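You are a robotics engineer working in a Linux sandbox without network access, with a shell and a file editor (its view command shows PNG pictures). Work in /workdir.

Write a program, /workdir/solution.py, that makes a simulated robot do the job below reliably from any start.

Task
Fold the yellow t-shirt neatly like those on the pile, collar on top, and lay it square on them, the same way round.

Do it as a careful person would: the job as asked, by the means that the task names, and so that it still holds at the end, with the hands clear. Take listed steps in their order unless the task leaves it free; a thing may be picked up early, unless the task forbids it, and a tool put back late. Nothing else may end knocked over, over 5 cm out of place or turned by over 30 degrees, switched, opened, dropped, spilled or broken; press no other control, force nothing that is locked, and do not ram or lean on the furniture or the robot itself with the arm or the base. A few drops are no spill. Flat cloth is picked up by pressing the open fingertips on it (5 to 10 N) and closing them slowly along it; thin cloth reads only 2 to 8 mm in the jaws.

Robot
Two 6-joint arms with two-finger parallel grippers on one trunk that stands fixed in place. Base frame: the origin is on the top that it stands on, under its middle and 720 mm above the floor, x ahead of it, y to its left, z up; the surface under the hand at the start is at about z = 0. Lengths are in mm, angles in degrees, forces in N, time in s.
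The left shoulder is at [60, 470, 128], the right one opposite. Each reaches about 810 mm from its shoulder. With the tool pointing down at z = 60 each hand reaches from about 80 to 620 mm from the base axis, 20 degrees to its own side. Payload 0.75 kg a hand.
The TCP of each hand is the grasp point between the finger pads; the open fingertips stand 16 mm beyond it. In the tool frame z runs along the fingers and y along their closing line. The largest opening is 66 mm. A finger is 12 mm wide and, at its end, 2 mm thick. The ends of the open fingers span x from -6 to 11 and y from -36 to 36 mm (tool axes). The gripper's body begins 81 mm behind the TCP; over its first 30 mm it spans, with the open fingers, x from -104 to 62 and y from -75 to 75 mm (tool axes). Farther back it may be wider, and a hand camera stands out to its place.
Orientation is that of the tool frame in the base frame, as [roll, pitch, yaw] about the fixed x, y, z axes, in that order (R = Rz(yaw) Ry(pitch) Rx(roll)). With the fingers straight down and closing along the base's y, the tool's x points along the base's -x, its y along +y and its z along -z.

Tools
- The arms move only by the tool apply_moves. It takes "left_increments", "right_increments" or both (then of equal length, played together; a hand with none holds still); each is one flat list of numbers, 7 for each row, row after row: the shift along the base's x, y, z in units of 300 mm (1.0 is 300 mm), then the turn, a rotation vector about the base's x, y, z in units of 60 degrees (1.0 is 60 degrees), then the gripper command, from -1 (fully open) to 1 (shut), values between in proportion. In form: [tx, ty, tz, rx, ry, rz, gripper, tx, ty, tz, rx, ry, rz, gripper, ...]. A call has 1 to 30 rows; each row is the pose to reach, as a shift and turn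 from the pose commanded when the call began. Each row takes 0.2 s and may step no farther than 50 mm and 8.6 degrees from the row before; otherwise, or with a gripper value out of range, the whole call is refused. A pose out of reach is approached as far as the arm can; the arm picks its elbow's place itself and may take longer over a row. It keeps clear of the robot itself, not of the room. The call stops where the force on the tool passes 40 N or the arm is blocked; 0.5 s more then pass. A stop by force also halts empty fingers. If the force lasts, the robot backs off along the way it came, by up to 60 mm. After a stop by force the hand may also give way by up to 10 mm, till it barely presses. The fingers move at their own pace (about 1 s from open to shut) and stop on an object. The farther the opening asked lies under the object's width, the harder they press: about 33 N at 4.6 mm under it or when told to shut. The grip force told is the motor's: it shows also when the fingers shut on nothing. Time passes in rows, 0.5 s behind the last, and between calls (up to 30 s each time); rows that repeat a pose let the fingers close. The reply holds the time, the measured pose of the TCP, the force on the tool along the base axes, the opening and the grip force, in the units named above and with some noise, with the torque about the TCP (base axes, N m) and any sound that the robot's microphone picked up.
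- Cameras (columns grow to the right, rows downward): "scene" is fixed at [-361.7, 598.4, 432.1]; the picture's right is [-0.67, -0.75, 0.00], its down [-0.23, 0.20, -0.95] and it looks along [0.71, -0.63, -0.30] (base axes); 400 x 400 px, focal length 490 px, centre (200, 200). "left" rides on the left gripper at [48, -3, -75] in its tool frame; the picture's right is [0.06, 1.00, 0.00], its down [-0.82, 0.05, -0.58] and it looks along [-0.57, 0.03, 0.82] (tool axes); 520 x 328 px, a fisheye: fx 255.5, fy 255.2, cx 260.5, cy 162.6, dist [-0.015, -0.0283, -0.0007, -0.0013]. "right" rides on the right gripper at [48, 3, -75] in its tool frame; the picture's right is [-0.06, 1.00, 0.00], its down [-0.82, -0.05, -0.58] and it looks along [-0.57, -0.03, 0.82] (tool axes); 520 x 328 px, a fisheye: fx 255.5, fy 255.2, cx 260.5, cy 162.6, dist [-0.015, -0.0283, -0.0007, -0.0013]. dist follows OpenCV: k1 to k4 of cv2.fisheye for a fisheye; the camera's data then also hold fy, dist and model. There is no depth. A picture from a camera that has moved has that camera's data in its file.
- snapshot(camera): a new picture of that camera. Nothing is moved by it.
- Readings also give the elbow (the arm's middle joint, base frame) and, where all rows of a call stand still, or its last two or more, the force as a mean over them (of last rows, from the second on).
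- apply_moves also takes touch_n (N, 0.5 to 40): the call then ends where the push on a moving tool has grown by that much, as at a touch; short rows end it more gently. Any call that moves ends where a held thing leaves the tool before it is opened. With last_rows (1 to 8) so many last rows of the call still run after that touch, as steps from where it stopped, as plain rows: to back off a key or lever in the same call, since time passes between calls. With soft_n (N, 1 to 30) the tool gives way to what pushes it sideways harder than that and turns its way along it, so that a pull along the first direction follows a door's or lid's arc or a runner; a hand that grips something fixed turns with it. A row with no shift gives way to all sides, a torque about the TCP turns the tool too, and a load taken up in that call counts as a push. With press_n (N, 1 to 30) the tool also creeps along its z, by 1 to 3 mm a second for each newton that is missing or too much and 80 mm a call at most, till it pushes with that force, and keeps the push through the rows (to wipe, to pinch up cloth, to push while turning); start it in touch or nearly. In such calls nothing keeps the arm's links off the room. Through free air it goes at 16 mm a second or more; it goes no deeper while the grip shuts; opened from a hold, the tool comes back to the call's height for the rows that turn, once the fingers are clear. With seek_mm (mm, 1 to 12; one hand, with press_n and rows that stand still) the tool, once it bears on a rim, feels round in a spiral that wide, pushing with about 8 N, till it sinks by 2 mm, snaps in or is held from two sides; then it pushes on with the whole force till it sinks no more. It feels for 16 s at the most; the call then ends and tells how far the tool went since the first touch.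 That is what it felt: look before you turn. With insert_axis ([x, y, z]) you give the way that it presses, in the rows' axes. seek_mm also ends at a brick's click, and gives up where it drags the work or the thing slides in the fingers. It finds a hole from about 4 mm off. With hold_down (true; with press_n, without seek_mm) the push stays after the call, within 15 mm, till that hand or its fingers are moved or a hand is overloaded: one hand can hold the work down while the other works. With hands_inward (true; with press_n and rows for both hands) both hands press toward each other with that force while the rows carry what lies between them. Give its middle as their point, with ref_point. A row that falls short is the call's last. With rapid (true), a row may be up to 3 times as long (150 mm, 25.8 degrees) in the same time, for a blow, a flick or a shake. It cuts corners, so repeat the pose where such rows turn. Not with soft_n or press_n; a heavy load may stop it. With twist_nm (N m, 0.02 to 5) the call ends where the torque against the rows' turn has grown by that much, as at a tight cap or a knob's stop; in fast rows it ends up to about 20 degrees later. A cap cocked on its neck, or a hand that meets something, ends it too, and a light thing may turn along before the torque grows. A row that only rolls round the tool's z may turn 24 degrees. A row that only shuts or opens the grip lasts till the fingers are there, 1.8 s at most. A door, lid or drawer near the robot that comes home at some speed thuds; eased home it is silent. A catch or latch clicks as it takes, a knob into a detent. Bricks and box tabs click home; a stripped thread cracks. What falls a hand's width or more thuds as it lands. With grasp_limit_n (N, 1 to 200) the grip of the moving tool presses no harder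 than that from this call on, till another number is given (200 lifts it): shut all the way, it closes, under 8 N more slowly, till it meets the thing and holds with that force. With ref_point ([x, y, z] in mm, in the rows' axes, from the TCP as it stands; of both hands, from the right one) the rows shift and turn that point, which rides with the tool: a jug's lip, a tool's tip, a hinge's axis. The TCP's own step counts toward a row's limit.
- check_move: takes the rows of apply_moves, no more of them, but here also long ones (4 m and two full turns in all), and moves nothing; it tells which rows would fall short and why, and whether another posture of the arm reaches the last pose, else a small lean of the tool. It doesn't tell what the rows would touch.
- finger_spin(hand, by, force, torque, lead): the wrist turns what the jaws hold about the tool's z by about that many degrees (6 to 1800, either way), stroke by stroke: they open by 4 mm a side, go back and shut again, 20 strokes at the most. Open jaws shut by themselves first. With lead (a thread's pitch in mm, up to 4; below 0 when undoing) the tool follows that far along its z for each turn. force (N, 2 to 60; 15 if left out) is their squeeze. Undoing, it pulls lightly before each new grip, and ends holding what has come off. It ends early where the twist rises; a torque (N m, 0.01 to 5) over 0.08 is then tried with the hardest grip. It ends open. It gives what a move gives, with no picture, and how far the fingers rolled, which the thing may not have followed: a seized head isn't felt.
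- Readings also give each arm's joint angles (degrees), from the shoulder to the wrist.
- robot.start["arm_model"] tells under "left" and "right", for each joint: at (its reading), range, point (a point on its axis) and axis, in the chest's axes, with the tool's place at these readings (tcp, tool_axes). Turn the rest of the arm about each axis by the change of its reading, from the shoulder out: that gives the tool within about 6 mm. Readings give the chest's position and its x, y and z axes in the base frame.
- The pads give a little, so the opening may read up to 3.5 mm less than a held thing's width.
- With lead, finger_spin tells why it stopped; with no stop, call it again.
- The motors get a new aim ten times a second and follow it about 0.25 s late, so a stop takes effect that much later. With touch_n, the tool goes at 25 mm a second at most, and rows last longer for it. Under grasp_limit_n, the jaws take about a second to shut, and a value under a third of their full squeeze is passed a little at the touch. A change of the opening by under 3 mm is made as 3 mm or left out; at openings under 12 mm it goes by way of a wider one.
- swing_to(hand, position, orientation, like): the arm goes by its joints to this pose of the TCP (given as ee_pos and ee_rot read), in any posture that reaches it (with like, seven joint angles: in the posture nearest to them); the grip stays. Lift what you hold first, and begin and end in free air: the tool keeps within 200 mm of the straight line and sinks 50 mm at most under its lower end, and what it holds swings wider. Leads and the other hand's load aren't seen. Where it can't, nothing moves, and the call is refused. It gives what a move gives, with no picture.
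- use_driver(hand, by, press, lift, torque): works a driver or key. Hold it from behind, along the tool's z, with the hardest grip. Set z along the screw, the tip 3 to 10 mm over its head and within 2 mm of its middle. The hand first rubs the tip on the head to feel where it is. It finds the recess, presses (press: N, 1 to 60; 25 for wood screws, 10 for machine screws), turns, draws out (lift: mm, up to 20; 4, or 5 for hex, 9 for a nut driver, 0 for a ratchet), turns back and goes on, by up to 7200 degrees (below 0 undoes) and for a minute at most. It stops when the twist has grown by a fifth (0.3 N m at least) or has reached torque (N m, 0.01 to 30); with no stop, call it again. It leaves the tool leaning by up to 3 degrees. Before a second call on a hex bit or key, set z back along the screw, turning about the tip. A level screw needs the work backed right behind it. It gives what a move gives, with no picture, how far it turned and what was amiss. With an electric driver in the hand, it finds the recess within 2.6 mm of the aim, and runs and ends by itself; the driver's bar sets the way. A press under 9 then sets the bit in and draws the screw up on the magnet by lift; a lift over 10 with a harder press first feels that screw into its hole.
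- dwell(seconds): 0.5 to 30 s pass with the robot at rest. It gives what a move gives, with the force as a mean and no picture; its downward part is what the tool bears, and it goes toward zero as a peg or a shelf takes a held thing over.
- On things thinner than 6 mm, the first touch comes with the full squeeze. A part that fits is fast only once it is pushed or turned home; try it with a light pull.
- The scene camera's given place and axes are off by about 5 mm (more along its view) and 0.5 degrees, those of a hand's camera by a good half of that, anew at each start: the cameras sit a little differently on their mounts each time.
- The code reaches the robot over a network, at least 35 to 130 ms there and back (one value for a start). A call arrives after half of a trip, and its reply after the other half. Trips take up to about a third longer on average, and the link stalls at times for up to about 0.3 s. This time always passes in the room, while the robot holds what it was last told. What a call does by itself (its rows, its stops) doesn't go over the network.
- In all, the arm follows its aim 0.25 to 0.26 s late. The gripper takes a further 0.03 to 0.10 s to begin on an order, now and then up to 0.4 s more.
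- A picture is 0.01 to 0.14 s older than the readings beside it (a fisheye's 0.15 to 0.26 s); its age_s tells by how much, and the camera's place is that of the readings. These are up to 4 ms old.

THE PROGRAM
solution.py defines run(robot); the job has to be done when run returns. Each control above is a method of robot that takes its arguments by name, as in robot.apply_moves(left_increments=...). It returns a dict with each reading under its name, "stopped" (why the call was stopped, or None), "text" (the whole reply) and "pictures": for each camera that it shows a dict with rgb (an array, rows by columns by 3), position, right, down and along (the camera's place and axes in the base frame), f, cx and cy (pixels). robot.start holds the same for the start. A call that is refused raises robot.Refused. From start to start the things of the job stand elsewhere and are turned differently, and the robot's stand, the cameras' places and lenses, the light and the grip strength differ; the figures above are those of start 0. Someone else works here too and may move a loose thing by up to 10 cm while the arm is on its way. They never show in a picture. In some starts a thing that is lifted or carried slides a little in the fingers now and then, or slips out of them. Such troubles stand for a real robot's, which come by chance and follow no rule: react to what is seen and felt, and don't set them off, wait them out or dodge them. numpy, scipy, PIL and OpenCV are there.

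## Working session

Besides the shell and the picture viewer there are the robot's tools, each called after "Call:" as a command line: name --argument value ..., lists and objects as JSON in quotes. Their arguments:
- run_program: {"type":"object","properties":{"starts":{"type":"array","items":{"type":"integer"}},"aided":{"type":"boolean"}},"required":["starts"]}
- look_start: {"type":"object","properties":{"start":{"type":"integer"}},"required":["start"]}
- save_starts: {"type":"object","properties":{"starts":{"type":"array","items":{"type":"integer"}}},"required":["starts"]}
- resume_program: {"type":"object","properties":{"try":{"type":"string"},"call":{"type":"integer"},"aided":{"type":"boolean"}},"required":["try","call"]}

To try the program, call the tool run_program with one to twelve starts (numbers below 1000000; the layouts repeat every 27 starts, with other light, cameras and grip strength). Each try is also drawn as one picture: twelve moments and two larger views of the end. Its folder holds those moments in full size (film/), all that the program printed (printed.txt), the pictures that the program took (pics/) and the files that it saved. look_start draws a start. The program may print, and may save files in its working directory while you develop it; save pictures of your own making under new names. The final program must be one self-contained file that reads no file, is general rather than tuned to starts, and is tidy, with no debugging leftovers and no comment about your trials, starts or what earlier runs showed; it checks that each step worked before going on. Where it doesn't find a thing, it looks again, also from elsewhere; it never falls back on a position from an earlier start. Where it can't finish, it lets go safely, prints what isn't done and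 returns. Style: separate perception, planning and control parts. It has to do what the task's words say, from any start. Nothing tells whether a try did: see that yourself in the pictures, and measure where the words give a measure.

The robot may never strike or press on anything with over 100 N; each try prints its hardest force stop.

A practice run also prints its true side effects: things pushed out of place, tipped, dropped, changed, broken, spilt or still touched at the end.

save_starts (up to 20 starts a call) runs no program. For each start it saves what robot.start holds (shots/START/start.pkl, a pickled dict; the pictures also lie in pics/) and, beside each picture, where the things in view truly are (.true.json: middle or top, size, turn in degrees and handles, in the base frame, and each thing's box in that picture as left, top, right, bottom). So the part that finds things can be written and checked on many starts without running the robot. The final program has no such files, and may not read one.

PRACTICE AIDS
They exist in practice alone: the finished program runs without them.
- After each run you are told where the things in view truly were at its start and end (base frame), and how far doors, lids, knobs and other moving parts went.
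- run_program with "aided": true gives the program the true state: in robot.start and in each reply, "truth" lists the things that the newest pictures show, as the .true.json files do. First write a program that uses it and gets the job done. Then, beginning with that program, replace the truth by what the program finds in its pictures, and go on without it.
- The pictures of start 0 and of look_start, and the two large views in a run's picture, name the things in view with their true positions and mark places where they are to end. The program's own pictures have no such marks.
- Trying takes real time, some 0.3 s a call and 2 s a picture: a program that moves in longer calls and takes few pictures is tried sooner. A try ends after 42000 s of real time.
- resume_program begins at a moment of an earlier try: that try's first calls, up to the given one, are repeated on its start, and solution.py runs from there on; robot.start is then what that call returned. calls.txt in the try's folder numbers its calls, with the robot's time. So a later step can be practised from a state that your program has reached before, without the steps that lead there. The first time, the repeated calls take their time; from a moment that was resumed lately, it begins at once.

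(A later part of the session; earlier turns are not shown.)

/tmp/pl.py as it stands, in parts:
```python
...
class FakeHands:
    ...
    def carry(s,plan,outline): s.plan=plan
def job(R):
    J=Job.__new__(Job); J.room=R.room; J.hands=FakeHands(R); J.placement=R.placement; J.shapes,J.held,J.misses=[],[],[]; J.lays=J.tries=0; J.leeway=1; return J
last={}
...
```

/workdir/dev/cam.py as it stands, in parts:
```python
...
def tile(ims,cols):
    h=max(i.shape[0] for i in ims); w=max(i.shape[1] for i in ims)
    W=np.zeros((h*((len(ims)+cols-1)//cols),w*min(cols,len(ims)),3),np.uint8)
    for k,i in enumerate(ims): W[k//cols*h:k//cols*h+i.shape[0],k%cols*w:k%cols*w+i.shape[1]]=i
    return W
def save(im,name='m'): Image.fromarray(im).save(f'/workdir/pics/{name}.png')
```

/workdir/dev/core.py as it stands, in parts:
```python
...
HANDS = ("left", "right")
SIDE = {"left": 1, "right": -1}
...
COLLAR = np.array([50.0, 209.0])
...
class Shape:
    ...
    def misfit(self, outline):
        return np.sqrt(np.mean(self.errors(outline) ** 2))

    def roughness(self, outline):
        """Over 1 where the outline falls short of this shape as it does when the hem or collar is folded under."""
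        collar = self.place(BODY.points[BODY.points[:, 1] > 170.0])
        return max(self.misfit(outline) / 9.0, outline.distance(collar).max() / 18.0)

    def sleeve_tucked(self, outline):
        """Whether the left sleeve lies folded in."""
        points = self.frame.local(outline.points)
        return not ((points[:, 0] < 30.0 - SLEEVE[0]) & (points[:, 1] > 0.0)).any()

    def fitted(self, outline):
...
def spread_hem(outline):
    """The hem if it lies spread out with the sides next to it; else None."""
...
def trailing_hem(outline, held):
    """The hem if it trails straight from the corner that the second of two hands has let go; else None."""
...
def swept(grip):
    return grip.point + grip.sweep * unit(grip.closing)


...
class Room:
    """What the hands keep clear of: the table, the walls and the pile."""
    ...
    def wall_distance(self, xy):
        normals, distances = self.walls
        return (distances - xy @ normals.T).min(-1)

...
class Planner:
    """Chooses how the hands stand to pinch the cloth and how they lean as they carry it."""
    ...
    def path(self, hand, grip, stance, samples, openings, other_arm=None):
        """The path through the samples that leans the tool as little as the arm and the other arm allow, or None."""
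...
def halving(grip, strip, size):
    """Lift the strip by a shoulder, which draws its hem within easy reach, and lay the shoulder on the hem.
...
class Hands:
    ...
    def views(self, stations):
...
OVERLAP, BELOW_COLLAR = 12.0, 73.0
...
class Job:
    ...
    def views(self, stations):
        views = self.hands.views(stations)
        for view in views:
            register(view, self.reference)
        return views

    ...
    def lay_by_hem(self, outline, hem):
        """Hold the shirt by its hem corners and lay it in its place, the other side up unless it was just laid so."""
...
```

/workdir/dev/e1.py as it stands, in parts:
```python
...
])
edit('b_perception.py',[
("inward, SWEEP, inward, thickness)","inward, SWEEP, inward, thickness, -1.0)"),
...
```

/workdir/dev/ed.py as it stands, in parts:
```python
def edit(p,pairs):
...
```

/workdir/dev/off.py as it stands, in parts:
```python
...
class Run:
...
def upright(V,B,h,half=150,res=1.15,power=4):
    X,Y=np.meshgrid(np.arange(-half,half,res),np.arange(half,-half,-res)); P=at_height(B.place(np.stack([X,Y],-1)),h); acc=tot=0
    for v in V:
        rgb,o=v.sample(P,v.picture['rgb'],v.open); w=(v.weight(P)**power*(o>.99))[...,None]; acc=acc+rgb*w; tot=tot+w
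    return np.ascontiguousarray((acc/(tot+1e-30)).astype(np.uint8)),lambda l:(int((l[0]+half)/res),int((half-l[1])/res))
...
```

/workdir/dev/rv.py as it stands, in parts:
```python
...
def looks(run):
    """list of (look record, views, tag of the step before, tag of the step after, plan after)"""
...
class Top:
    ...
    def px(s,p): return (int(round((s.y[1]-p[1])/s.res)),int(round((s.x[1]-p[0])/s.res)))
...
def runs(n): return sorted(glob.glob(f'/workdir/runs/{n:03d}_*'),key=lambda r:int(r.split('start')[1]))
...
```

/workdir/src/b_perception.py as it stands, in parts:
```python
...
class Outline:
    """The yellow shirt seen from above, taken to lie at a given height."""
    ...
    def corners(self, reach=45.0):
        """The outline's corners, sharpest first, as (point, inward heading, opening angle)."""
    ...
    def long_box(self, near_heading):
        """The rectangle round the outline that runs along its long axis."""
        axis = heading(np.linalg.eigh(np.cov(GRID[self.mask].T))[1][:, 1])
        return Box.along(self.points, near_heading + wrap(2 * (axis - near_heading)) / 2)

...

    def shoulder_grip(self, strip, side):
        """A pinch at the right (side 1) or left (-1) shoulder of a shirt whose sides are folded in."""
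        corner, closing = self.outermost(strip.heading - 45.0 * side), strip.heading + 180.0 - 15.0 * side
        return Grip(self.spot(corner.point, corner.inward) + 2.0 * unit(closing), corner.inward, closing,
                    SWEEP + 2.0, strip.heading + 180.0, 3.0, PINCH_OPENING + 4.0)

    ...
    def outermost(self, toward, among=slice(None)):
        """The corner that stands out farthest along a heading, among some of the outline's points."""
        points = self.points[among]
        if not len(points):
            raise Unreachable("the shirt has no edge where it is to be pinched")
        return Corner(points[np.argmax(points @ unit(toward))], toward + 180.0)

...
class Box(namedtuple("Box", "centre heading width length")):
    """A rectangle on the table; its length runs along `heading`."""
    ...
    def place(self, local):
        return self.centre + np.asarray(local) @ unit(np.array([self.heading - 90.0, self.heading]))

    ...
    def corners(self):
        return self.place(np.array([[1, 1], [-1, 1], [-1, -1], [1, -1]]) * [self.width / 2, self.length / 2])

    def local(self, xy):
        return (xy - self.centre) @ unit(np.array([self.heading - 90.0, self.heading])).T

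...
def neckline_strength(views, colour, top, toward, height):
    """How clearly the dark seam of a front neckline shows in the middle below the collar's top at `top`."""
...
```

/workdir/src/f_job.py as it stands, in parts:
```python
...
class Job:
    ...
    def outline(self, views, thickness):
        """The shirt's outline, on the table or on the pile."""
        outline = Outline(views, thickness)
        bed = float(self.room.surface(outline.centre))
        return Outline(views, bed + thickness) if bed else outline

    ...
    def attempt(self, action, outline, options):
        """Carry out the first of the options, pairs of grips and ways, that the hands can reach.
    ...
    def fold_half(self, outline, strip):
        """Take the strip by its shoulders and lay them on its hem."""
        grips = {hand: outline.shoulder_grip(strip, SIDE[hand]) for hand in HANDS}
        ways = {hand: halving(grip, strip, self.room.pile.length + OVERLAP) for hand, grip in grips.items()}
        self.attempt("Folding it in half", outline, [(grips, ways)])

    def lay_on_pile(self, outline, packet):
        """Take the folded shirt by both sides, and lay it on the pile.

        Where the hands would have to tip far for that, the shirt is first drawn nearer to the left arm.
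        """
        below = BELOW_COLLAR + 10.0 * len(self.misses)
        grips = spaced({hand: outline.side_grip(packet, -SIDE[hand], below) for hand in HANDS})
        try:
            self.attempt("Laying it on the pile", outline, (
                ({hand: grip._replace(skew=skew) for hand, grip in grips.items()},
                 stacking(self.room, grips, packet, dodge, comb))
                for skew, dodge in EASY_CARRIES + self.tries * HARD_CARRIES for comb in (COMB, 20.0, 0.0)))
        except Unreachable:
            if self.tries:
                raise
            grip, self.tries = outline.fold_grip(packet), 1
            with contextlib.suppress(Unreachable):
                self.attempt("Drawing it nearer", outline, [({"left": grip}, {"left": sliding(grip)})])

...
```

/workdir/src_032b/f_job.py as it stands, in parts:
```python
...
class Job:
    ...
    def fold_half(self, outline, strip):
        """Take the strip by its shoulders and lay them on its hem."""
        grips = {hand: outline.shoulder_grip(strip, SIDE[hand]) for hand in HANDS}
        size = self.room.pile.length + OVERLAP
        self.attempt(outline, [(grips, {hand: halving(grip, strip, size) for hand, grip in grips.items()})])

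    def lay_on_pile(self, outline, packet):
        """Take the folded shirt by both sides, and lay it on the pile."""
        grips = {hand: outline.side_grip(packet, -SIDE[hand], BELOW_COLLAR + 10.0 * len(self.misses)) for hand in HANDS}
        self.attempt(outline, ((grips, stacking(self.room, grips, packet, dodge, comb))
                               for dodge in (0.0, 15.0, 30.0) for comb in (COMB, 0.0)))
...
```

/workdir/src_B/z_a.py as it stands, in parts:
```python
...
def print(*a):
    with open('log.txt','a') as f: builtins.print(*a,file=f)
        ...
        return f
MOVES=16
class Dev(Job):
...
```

View /workdir/pics/a.png

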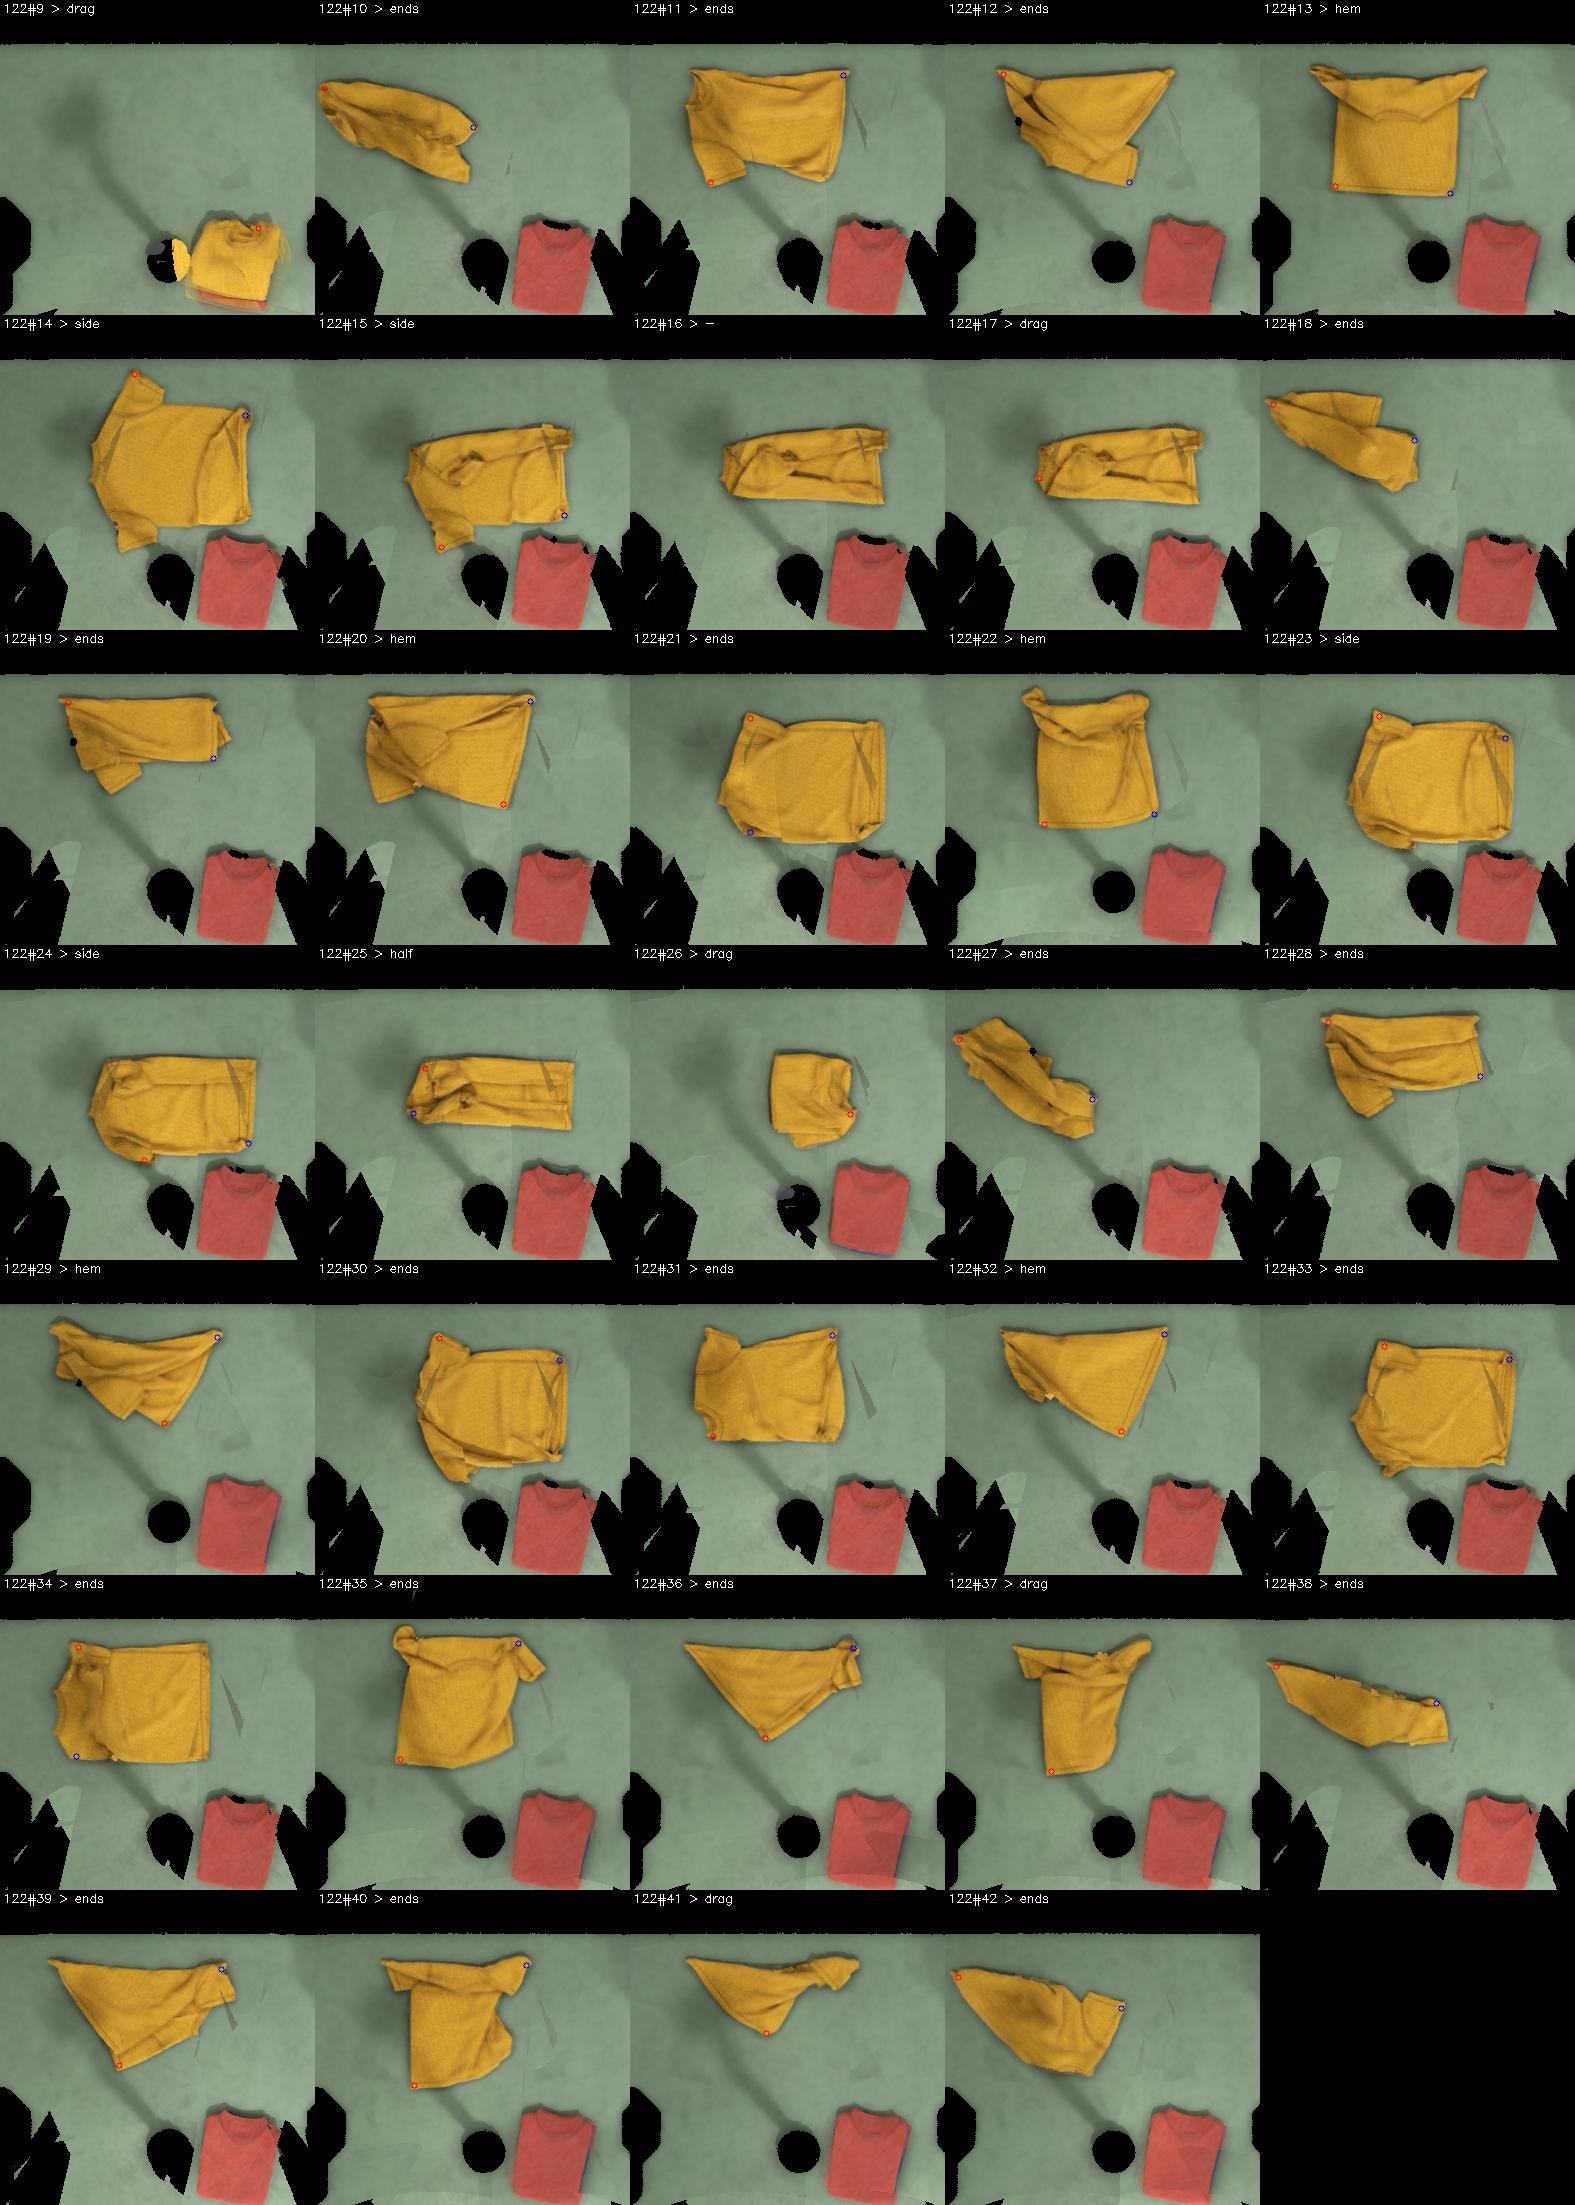

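```bash
cd /workdir/dev; cat > /tmp/d122.py <<'E'
import sys,time; sys.path.insert(0,'/tmp')
from l14 import *
import pl
R=Run(34,122); J=pl.job(R); print('wall',R.room.wall_distance(np.array([300.,0]))+300,R.placement.frame[:2])
for i in (11,16,21,30,31,33,34,35):
    O=Outline(R.views(i),3.); s=R.placement.fitted(O); f=s.frame
    print(i,f'misfit {s.misfit(O):.1f} head {f.heading:.0f} seam {neckline_strength(O.views,"yellow",f.place([0,COLLAR[1]]),f.heading,3.):.3f} rough {s.roughness(O):.2f} tucked',s.sleeve_tucked(O))
    held=[np.array([490.,290]),np.array([490.,-100])]
    for nm,h in (('spread',spread_hem(O)),('trail',trailing_hem(O,held))):
        if h:
            J.held=held
            try: J.lay_by_hem(O,h); r='ok '+str(pl.last.get('drag'))
            except Unreachable: r='UNREACHABLE'
            print('   ',nm,round(h.axis),{k:v.round() for k,v in h.corners.items()},r)
O=Outline(R.views(16),8.); S=O.long_box(88); print(S,[O.shoulder_grip(S,SIDE[h]).point for h in HANDS])
E
python3 /tmp/d122.py
```

```text
wall 570.0 (array([296.,   4.]), np.float64(90.0))
11 misfit 21.8 head 91 seam 0.021 rough 2.42 tucked True
16 misfit 51.9 head 85 seam 0.057 rough 5.77 tucked True
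21 misfit 8.1 head 89 seam 0.003 rough 1.03 tucked True
    spread 89 {1: array([ 443., -224.]), -1: array([ 129., -219.])} ok 45.0
30 misfit 14.6 head 90 seam 0.023 rough 1.66 tucked True
31 misfit 20.9 head 90 seam 0.012 rough 2.33 tucked True
33 misfit 10.4 head 87 seam 0.062 rough 1.84 tucked True
    spread 84 {1: array([ 443., -230.]), -1: array([ 131., -200.])} ok 45.0
34 misfit 10.7 head 89 seam 0.002 rough 1.58 tucked True
    spread 90 {1: array([ 504., -104.]), -1: array([ 190., -103.])} ok 45.0
    trail -269 {-1: array([207., -99.]), 1: array([502., -93.])} ok 45.0
35 misfit 35.7 head 92 seam 0.019 rough 3.97 tucked True
Box(centre=array([283. , -13.6]), heading=np.float64(92.1140540041218), width=np.float64(200.48811243903114), length=np.float64(433.9882124742262)) [array([325.8, 182.7]), array([224.9, 173.8])]
```

```bash
cd /workdir/dev; cat > /tmp/d122b.py <<'E'
import sys,time; sys.path.insert(0,'/tmp')
from l14 import *
import pl
R=Run(34,122); PL=Planner(R.arms,R.room)
for i in (7,16,25):
    O=Outline(R.views(i),8.); S=O.long_box(88); grips={h:O.shoulder_grip(S,SIDE[h]) for h in HANDS}; ways={h:halving(g,S,R.room.pile.length+OVERLAP) for h,g in grips.items()}
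    print(i,S.centre,round(S.width),[S.local(swept(g)).round() for g in grips.values()],[w[-3].point.round() for w in ways.values()])
    for sel in (['left'],['right'],HANDS):
        try: P=PL.carry({h:grips[h] for h in sel},{h:ways[h] for h in sel}); print('  ',sel,'ok',[round(float(np.degrees(np.arccos(-p.tools[k][2,2])))) for p in P.paths.values() for k in P.rests[:-1]])
        except Unreachable: print('  ',sel,'NO')
E
python3 /tmp/d122b.py
```

```text
7 [305.6 -11. ] 187 [array([ 62., 152.]), array([-52., 177.])] [array([372., -93.]), array([ 246., -116.])]
   ['left'] ok [3, 3, 21]
   ['right'] ok [42, 44, 3]
   ('left', 'right') ok [8, 5, 38, 42, 54, 32]
16 [283.  -13.6] 200 [array([ 44., 173.]), array([-45., 168.])] [array([ 337., -116.]), array([ 235., -114.])]
   ['left'] ok [3, 3, 23]
   ['right'] ok [42, 39, 3]
   ('left', 'right') NO
25 [297.7 -13.5] 183 [array([ 58., 147.]), array([-48., 180.])] [array([360., -96.]), array([ 241., -126.])]
   ['left'] ok [3, 3, 19]
   ['right'] ok [42, 44, 3]
   ('left', 'right') ok [3, 3, 19, 42, 49, 24]
```

```bash
cd /workdir/dev; python3 - <<'E'
from ed import edit
edit('b_perception.py',[
('''    def shoulder_grip(self, strip, side):
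        """A pinch at the right (side 1) or left (-1) shoulder of a shirt whose sides are folded in."""
        corner, closing = self.outermost(strip.heading - 45.0 * side), strip''','''    def shoulder_grip(self, strip, side, slant):
        """A pinch at the right (side 1) or left (-1) shoulder of a strip, the farther out the greater the slant."""
        corner, closing = self.outermost(strip.heading - slant * side), strip''')])
edit('f_job.py',[
(("        grips = {hand: outline.shoulder_grip(strip","    def lay_on_pile"),
'''        size = self.room.pile.length + OVERLAP
        options = ({hand: outline.shoulder_grip(strip, SIDE[hand], slant) for hand in HANDS}
                   for slant in (45.0, 54.0, 62.0, 70.0))
        self.attempt("Folding it in half", outline, (
            (grips, {hand: halving(grip, strip, size) for hand, grip in grips.items()}) for grips in options))

''')])
E
python3 build.py; cat > /tmp/d122c.py <<'E'
import sys,time; sys.path.insert(0,'/tmp')
from l14 import *
import pl
def cs():
    R=Run(34,122); yield '122',R.arms,R.room,Outline(R.views(16),8.),88
    for n in (31,32):
      for r in rv.runs(n):
        log=open(r+'/log.txt').read()
        import re
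        if not re.search(r'STEP fold_half[^\n]*\nSetback',log): continue
        K=rv.looks(r)
        for i,k in enumerate(K):
            if k['before']=='fold_side' and not k['plans'] and k['height']<10 and k['height']>4:
                V=rv.views(k); room=Room(); room.walls=k['walls']; room.pile=Box(*k['pile']); room.pile_top=k['top']; yield r[-11:]+f'#{i}',{v.arm.hand:v.arm for v in V},room,Outline(V,8.),k['shape'][0][1]
class Q: pass
ims=[]
for name,arms,room,O,hd in cs():
    Q.arms,Q.room,Q.placement=arms,room,None; J=pl.job(Q); S=O.long_box(hd); im,px=upright(O.views,S,10.,half=250,res=1.5)
    for sl in (45.,54.,62.,70.):
        for h in HANDS: cv2.circle(im,px(S.local(O.shoulder_grip(S,SIDE[h],sl).point)),2,(255,0,0))
    try: J.fold_half(O,S); P=J.hands.plan; print(name,[S.local(swept(g)).round() for g in P.grips.values()],[round(float(np.degrees(np.arccos(-p.tools[k][2,2])))) for p in P.paths.values() for k in P.rests[:-1]])
    except Unreachable: print(name,'NO')
    ims.append(im)
save(tile(ims,4),'a')
E
python3 /tmp/d122c.py
```

```text
122 [array([ 51., 165.]), array([-55., 153.])] [3, 3, 21, 35, 41, 31]
```

View /workdir/pics/a.png

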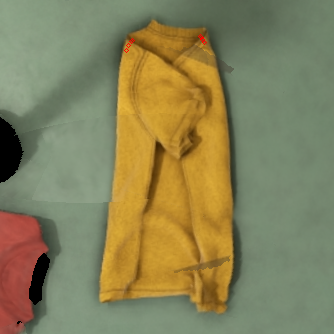

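```bash
cd /workdir/dev; sed -i 's/^MOVES=16/MOVES=14/' ../src/z_a.py; python3 build.py a; (timeout 500 python3 dry.py 6 | tail -12 | cut -c1-200 > /tmp/o1 & timeout 500 python3 dry.py 14 | tail -12 | cut -c1-200 > /tmp/o2; wait); cat /tmp/o1 /tmp/o2; awk 'length>120' ../src/[a-f]_*.py
```

```text
6 fold_half cpu 1.7 sim 20.2 awake 11.4  l [351. 292.] skew 0 lean 3/23/13 top 205 r [213. 212.] skew -1 lean 42/48/35 top 205
  pile [0.2 0.3 0.1]
 packet [387.3  71.4 300.1] 183x218 f0.95 g3/6 s11.6 None
loft 26.0
Laying it on the pile
6 lay_on_pile cpu 5.6 sim 18.0 awake 10.0  l [468.  74.] skew 0 lean 9/14/9 top 196 r [345.   6.] skew 3 lean 36/36/36 top 196
  pile unseen
ON PILE [-0.5 -0.4  0.2] 182x221 f1.00 g0/1 s13.1 None
PLACE OK
It measures 182 by 221 mm, and its edges lie within 3 mm of the pile's
DONE None
6 total sim 310 awake 78
14 fold_half cpu 1.8 sim 30.2 awake 11.8  l [343. 201.] skew 0 lean 3/38/38 top 205 r [185. 187.] skew 19 lean 35/39/30 top 205
  pile [ 0.2 -0.2  0. ]
 packet [281.8 -14.2 275.7] 184x218 f0.94 g4/8 s11.6 None
loft 26.0
Laying it on the pile
14 lay_on_pile cpu 9.9 sim 23.2 awake 9.8  l [355. -42.] skew -1 lean 16/24/13 top 201 r [217. -58.] skew -3 lean 36/61/43 top 201
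  pile unseen
ON PILE [-0.1  0.2  0. ] 182x224 f1.00 g0/1 s12.1 None
PLACE OK
It measures 182 by 224 mm, and its edges lie within 3 mm of the pile's
DONE None
14 total sim 324 awake 78
```

Call:
run_program --starts '[149,176,203,230,257,157,156,142,152,137,144,150]' --aided true

```text
start 149: the program ran to its end; ended at 801 s after 537 calls; force stops 0; side effects: none; picture: runs/036_start149/film.png
truly, at the start (base frame, mm): yellow t-shirt middle [41.0, 182.0, 22.0], its own corners (two of the hem, then the upper outer ends) [[-14.0, 182.0, 3.0], [48.0, 186.0, 2.0], [46.0, 112.0, 1.0], [49.0, 305.0, 2.0]], the middle of its top edge [98.0, 195.0, 2.0], 22% lying open
truly, at the end (base frame, mm): yellow t-shirt middle [351.0, 174.0, 12.0], its own corners (two of the hem, then the upper outer ends) [[350.0, 123.0, 9.0], [309.0, 68.0, 2.0], [179.0, 24.0, 9.0], [451.0, 418.0, 9.0]], the middle of its top edge [353.0, 202.0, 32.0], 42% lying open

start 176: the program ran to its end; ended at 663 s after 461 calls; force stops 0; side effects: none; picture: runs/036_start176/film.png
truly, at the start (base frame, mm): yellow t-shirt middle [41.0, 182.0, 22.0], its own corners (two of the hem, then the upper outer ends) [[-14.0, 182.0, 3.0], [48.0, 186.0, 2.0], [46.0, 112.0, 1.0], [49.0, 305.0, 2.0]], the middle of its top edge [98.0, 195.0, 2.0], 22% lying open
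truly, at the end (base frame, mm): yellow t-shirt middle [357.0, 209.0, 14.0], its own corners (two of the hem, then the upper outer ends) [[310.0, 10.0, 4.0], [248.0, 95.0, 11.0], [363.0, 248.0, 30.0], [338.0, 163.0, 38.0]], the middle of its top edge [451.0, 382.0, 2.0], 36% lying open

start 203: the program ran to its end; ended at 718 s after 496 calls; force stops 0; side effects: none; picture: runs/036_start203/film.png
truly, at the start (base frame, mm): yellow t-shirt middle [41.0, 182.0, 22.0], its own corners (two of the hem, then the upper outer ends) [[-14.0, 182.0, 3.0], [48.0, 186.0, 2.0], [46.0, 112.0, 1.0], [49.0, 305.0, 2.0]], the middle of its top edge [98.0, 195.0, 2.0], 22% lying open
truly, at the end (base frame, mm): yellow t-shirt middle [405.0, 122.0, 11.0], its own corners (two of the hem, then the upper outer ends) [[446.0, -100.0, 2.0], [343.0, -54.0, 8.0], [350.0, 257.0, 1.0], [337.0, 210.0, 38.0]], the middle of its top edge [445.0, 244.0, 17.0], 58% lying open

start 230: the program ran to its end; ended at 738 s after 537 calls; force stops 0; side effects: none; picture: runs/036_start230/film.png
truly, at the start (base frame, mm): yellow t-shirt middle [41.0, 182.0, 22.0], its own corners (two of the hem, then the upper outer ends) [[-14.0, 182.0, 3.0], [48.0, 186.0, 2.0], [46.0, 112.0, 1.0], [49.0, 305.0, 2.0]], the middle of its top edge [98.0, 195.0, 2.0], 22% lying open
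truly, at the end (base frame, mm): yellow t-shirt middle [357.0, 223.0, 15.0], its own corners (two of the hem, then the upper outer ends) [[247.0, 58.0, 21.0], [286.0, 41.0, 11.0], [411.0, 266.0, 8.0], [399.0, 258.0, 3.0]], the middle of its top edge [440.0, 420.0, 2.0], 38% lying open

start 257: the program ran to its end; ended at 729 s after 510 calls; force stops 0; side effects: none; picture: runs/036_start257/film.png
truly, at the start (base frame, mm): yellow t-shirt middle [41.0, 182.0, 22.0], its own corners (two of the hem, then the upper outer ends) [[-14.0, 182.0, 3.0], [48.0, 186.0, 2.0], [46.0, 112.0, 1.0], [49.0, 305.0, 2.0]], the middle of its top edge [98.0, 195.0, 2.0], 22% lying open
truly, at the end (base frame, mm): yellow t-shirt middle [285.0, 3.0, 7.0], its own corners (two of the hem, then the upper outer ends) [[385.0, -219.0, 32.0], [188.0, -215.0, 13.0], [75.0, 106.0, 8.0], [294.0, 136.0, 16.0]], the middle of its top edge [298.0, 202.0, 2.0], 73% lying open

start 157: the program ran to its end; ended at 585 s after 477 calls; force stops 0; side effects: none; picture: runs/036_start157/film.png
truly, at the start (base frame, mm): yellow t-shirt middle [108.0, 158.0, 22.0], its own corners (two of the hem, then the upper outer ends) [[61.0, 128.0, 3.0], [111.0, 164.0, 2.0], [149.0, 101.0, 1.0], [49.0, 266.0, 1.0]], the middle of its top edge [149.0, 199.0, 2.0], 22% lying open; folded t-shirt middle [70.0, -258.0, 31.0], turned -99.0 degrees; folded t-shirt middle [67.0, -271.0, 10.0], turned -101.0 degrees
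truly, at the end (base frame, mm): yellow t-shirt middle [389.0, 77.0, 16.0], its own corners (two of the hem, then the upper outer ends) [[451.0, 15.0, 2.0], [387.0, 11.0, 5.0], [333.0, 38.0, 12.0], [360.0, 57.0, 28.0]], the middle of its top edge [435.0, -27.0, 2.0], 26% lying open; folded t-shirt middle [70.0, -258.0, 31.0], turned -99.0 degrees; folded t-shirt middle [67.0, -271.0, 10.0], turned -101.0 degrees
truly, parts that move: spice box lid flap turns from 90 (shut) to 0 (open) degrees: 0 at the start, 0 to 0 on the way, 0 at the end; spice box lid turns from 90 (shut) to 0 (open) degrees: 0 at the start, 0 to 0 on the way, 0 at the end; spice box left lid wing turns from 90 (shut) to 0 (open) degrees: 0 at the start, 0 to 0 on the way, 0 at the end; spice box back wall turns from 90 (shut) to 0 (open) degrees: -0 at the start, -0 to -0 on the way, -0 at the end

start 156: the program ran to its end; ended at 635 s after 474 calls; force stops 0; side effects: none; picture: runs/036_start156/film.png
truly, at the start (base frame, mm): yellow t-shirt middle [47.0, 195.0, 22.0], its own corners (two of the hem, then the upper outer ends) [[-3.0, 171.0, 3.0], [51.0, 201.0, 2.0], [81.0, 133.0, 1.0], [1.0, 309.0, 2.0]], the middle of its top edge [92.0, 231.0, 2.0], 22% lying open; folded t-shirt middle [53.0, -247.0, 31.0], turned -97.0 degrees
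truly, at the end (base frame, mm): yellow t-shirt middle [365.0, 180.0, 18.0], its own corners (two of the hem, then the upper outer ends) [[512.0, 407.0, 6.0], [366.0, 271.0, 1.0], [248.0, 7.0, 8.0], [323.0, 167.0, 2.0]], the middle of its top edge [334.0, 113.0, 1.0], 34% lying open

start 142: the program ran to its end; ended at 664 s after 516 calls; force stops 0; side effects: none; picture: runs/036_start142/film.png
truly, at the start (base frame, mm): yellow t-shirt middle [223.0, 11.0, 22.0], its own corners (two of the hem, then the upper outer ends) [[172.0, -11.0, 3.0], [228.0, 16.0, 2.0], [254.0, -53.0, 1.0], [183.0, 127.0, 2.0]], the middle of its top edge [270.0, 44.0, 2.0], 22% lying open; folded t-shirt middle [96.0, -243.0, 31.0], turned -93.0 degrees; folded t-shirt middle [94.0, -254.0, 10.0], turned -96.0 degrees
truly, at the end (base frame, mm): yellow t-shirt middle [397.0, 169.0, 14.0], its own corners (two of the hem, then the upper outer ends) [[404.0, 124.0, 2.0], [326.0, -14.0, 2.0], [258.0, 109.0, 1.0], [547.0, 330.0, 19.0]], the middle of its top edge [459.0, 200.0, 3.0], 41% lying open; folded t-shirt middle [96.0, -243.0, 31.0], turned -93.0 degrees; folded t-shirt middle [94.0, -254.0, 10.0], turned -96.0 degrees

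start 152: the program ran to its end; ended at 594 s after 470 calls; force stops 0; side effects: none; picture: runs/036_start152/film.png
truly, at the start (base frame, mm): yellow t-shirt middle [133.0, 101.0, 22.0], its own corners (two of the hem, then the upper outer ends) [[80.0, 84.0, 3.0], [138.0, 106.0, 2.0], [158.0, 35.0, 1.0], [105.0, 221.0, 2.0]], the middle of its top edge [184.0, 129.0, 2.0], 22% lying open; folded t-shirt middle [59.0, -225.0, 31.0], turned -95.0 degrees
truly, at the end (base frame, mm): yellow t-shirt middle [359.0, 81.0, 6.0], its own corners (two of the hem, then the upper outer ends) [[531.0, -66.0, 8.0], [358.0, -143.0, 10.0], [128.0, 106.0, 5.0], [293.0, 146.0, 24.0]], the middle of its top edge [301.0, 279.0, 2.0], 74% lying open
truly, parts that move: spice box lid turns from 90 (shut) to 0 (open) degrees: 0 at the start, 0 to 0 on the way, 0 at the end

start 137: the program ran to its end; ended at 758 s after 582 calls; force stops 0; side effects: none; picture: runs/036_start137/film.png
truly, at the start (base frame, mm): yellow t-shirt middle [189.0, 171.0, 22.0], its own corners (two of the hem, then the upper outer ends) [[139.0, 146.0, 3.0], [193.0, 177.0, 2.0], [224.0, 110.0, 1.0], [141.0, 284.0, 1.0]], the middle of its top edge [234.0, 207.0, 2.0], 22% lying open; folded t-shirt middle [171.0, -217.0, 31.0], turned -104.0 degrees; folded t-shirt middle [167.0, -226.0, 10.0], turned -106.0 degrees
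truly, at the end (base frame, mm): yellow t-shirt middle [497.0, 83.0, 6.0], its own corners (two of the hem, then the upper outer ends) [[485.0, -135.0, 13.0], [438.0, -148.0, 2.0], [317.0, 172.0, 9.0], [421.0, 213.0, 13.0]], the middle of its top edge [548.0, 270.0, 2.0], 60% lying open; folded t-shirt middle [171.0, -217.0, 31.0], turned -104.0 degrees
truly, parts that move: spice box lid flap turns from 90 (shut) to 0 (open) degrees: 0 at the start, 0 to 0 on the way, 0 at the end; spice box lid turns from 90 (shut) to 0 (open) degrees: 0 at the start, 0 to 0 on the way, 0 at the end; spice box left lid wing turns from 90 (shut) to 0 (open) degrees: 0 at the start, 0 to 0 on the way, 0 at the end; spice box back wall turns from 90 (shut) to 0 (open) degrees: -0 at the start, -0 to -0 on the way, -0 at the end; spice box left back ear turns from 90 (shut) to 0 (open) degrees: 0 at the start, 0 to 0 on the way, 0 at the end; spice box left side turns from 90 (shut) to 0 (open) degrees: -0 at the start, -0 to -0 on the way, -0 at the end; spice box front wall turns from 90 (shut) to 0 (open) degrees: -0 at the start, -0 to -0 on the way, -0 at the end

start 144: the program ran to its end; ended at 651 s after 500 calls; force stops 0; side effects: none; picture: runs/036_start144/film.png
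truly, at the start (base frame, mm): yellow t-shirt middle [170.0, 194.0, 22.0], its own corners (two of the hem, then the upper outer ends) [[114.0, 193.0, 3.0], [176.0, 198.0, 2.0], [175.0, 124.0, 1.0], [175.0, 317.0, 1.0]], the middle of its top edge [226.0, 208.0, 2.0], 22% lying open; folded t-shirt middle [155.0, -223.0, 31.0], turned -101.0 degrees; folded t-shirt middle [151.0, -235.0, 10.0], turned -104.0 degrees
truly, at the end (base frame, mm): yellow t-shirt middle [371.0, 95.0, 4.0], its own corners (two of the hem, then the upper outer ends) [[578.0, -19.0, 17.0], [359.0, -152.0, 14.0], [110.0, 84.0, 6.0], [481.0, 250.0, 1.0]], the middle of its top edge [283.0, 276.0, 6.0], 94% lying open
truly, parts that move: spice box lid flap turns from 90 (shut) to 0 (open) degrees: 0 at the start, 0 to 0 on the way, 0 at the end; spice box lid turns from 90 (shut) to 0 (open) degrees: 0 at the start, 0 to 0 on the way, 0 at the end; spice box left lid wing turns from 90 (shut) to 0 (open) degrees: 0 at the start, 0 to 0 on the way, 0 at the end; spice box back wall turns from 90 (shut) to 0 (open) degrees: -0 at the start, -0 to -0 on the way, -0 at the end; spice box left back ear turns from 90 (shut) to 0 (open) degrees: 0 at the start, 0 to 0 on the way, 0 at the end; spice box left side turns from 90 (shut) to 0 (open) degrees: -0 at the start, -0 to -0 on the way, -0 at the end

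start 150: the program ran to its end; ended at 725 s after 566 calls; force stops 0; side effects: none; picture: runs/036_start150/film.png
truly, at the start (base frame, mm): yellow t-shirt middle [131.0, 149.0, 22.0], its own corners (two of the hem, then the upper outer ends) [[76.0, 139.0, 3.0], [137.0, 153.0, 2.0], [148.0, 80.0, 1.0], [117.0, 271.0, 2.0]], the middle of its top edge [184.0, 171.0, 2.0], 22% lying open; folded t-shirt middle [180.0, -246.0, 31.0], turned -101.0 degrees; folded t-shirt middle [177.0, -257.0, 10.0], turned -104.0 degrees
truly, at the end (base frame, mm): yellow t-shirt middle [421.0, 198.0, 14.0], its own corners (two of the hem, then the upper outer ends) [[298.0, 103.0, 2.0], [335.0, -4.0, 4.0], [402.0, 222.0, 11.0], [449.0, 239.0, 13.0]], the middle of its top edge [568.0, 322.0, 2.0], 43% lying open; folded t-shirt middle [181.0, -246.0, 31.0], turned -103.0 degrees
truly, parts that move: spice box lid flap turns from 90 (shut) to 0 (open) degrees: 0 at the start, 0 to 0 on the way, 0 at the end; spice box lid turns from 90 (shut) to 0 (open) degrees: 0 at the start, 0 to 0 on the way, 0 at the end; spice box left lid wing turns from 90 (shut) to 0 (open) degrees: 0 at the start, 0 to 0 on the way, 0 at the end; spice box back wall turns from 90 (shut) to 0 (open) degrees: -0 at the start, -0 to -0 on the way, -0 at the end; spice box left back ear turns from 90 (shut) to 0 (open) degrees: 0 at the start, 0 to 0 on the way, 0 at the end
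```

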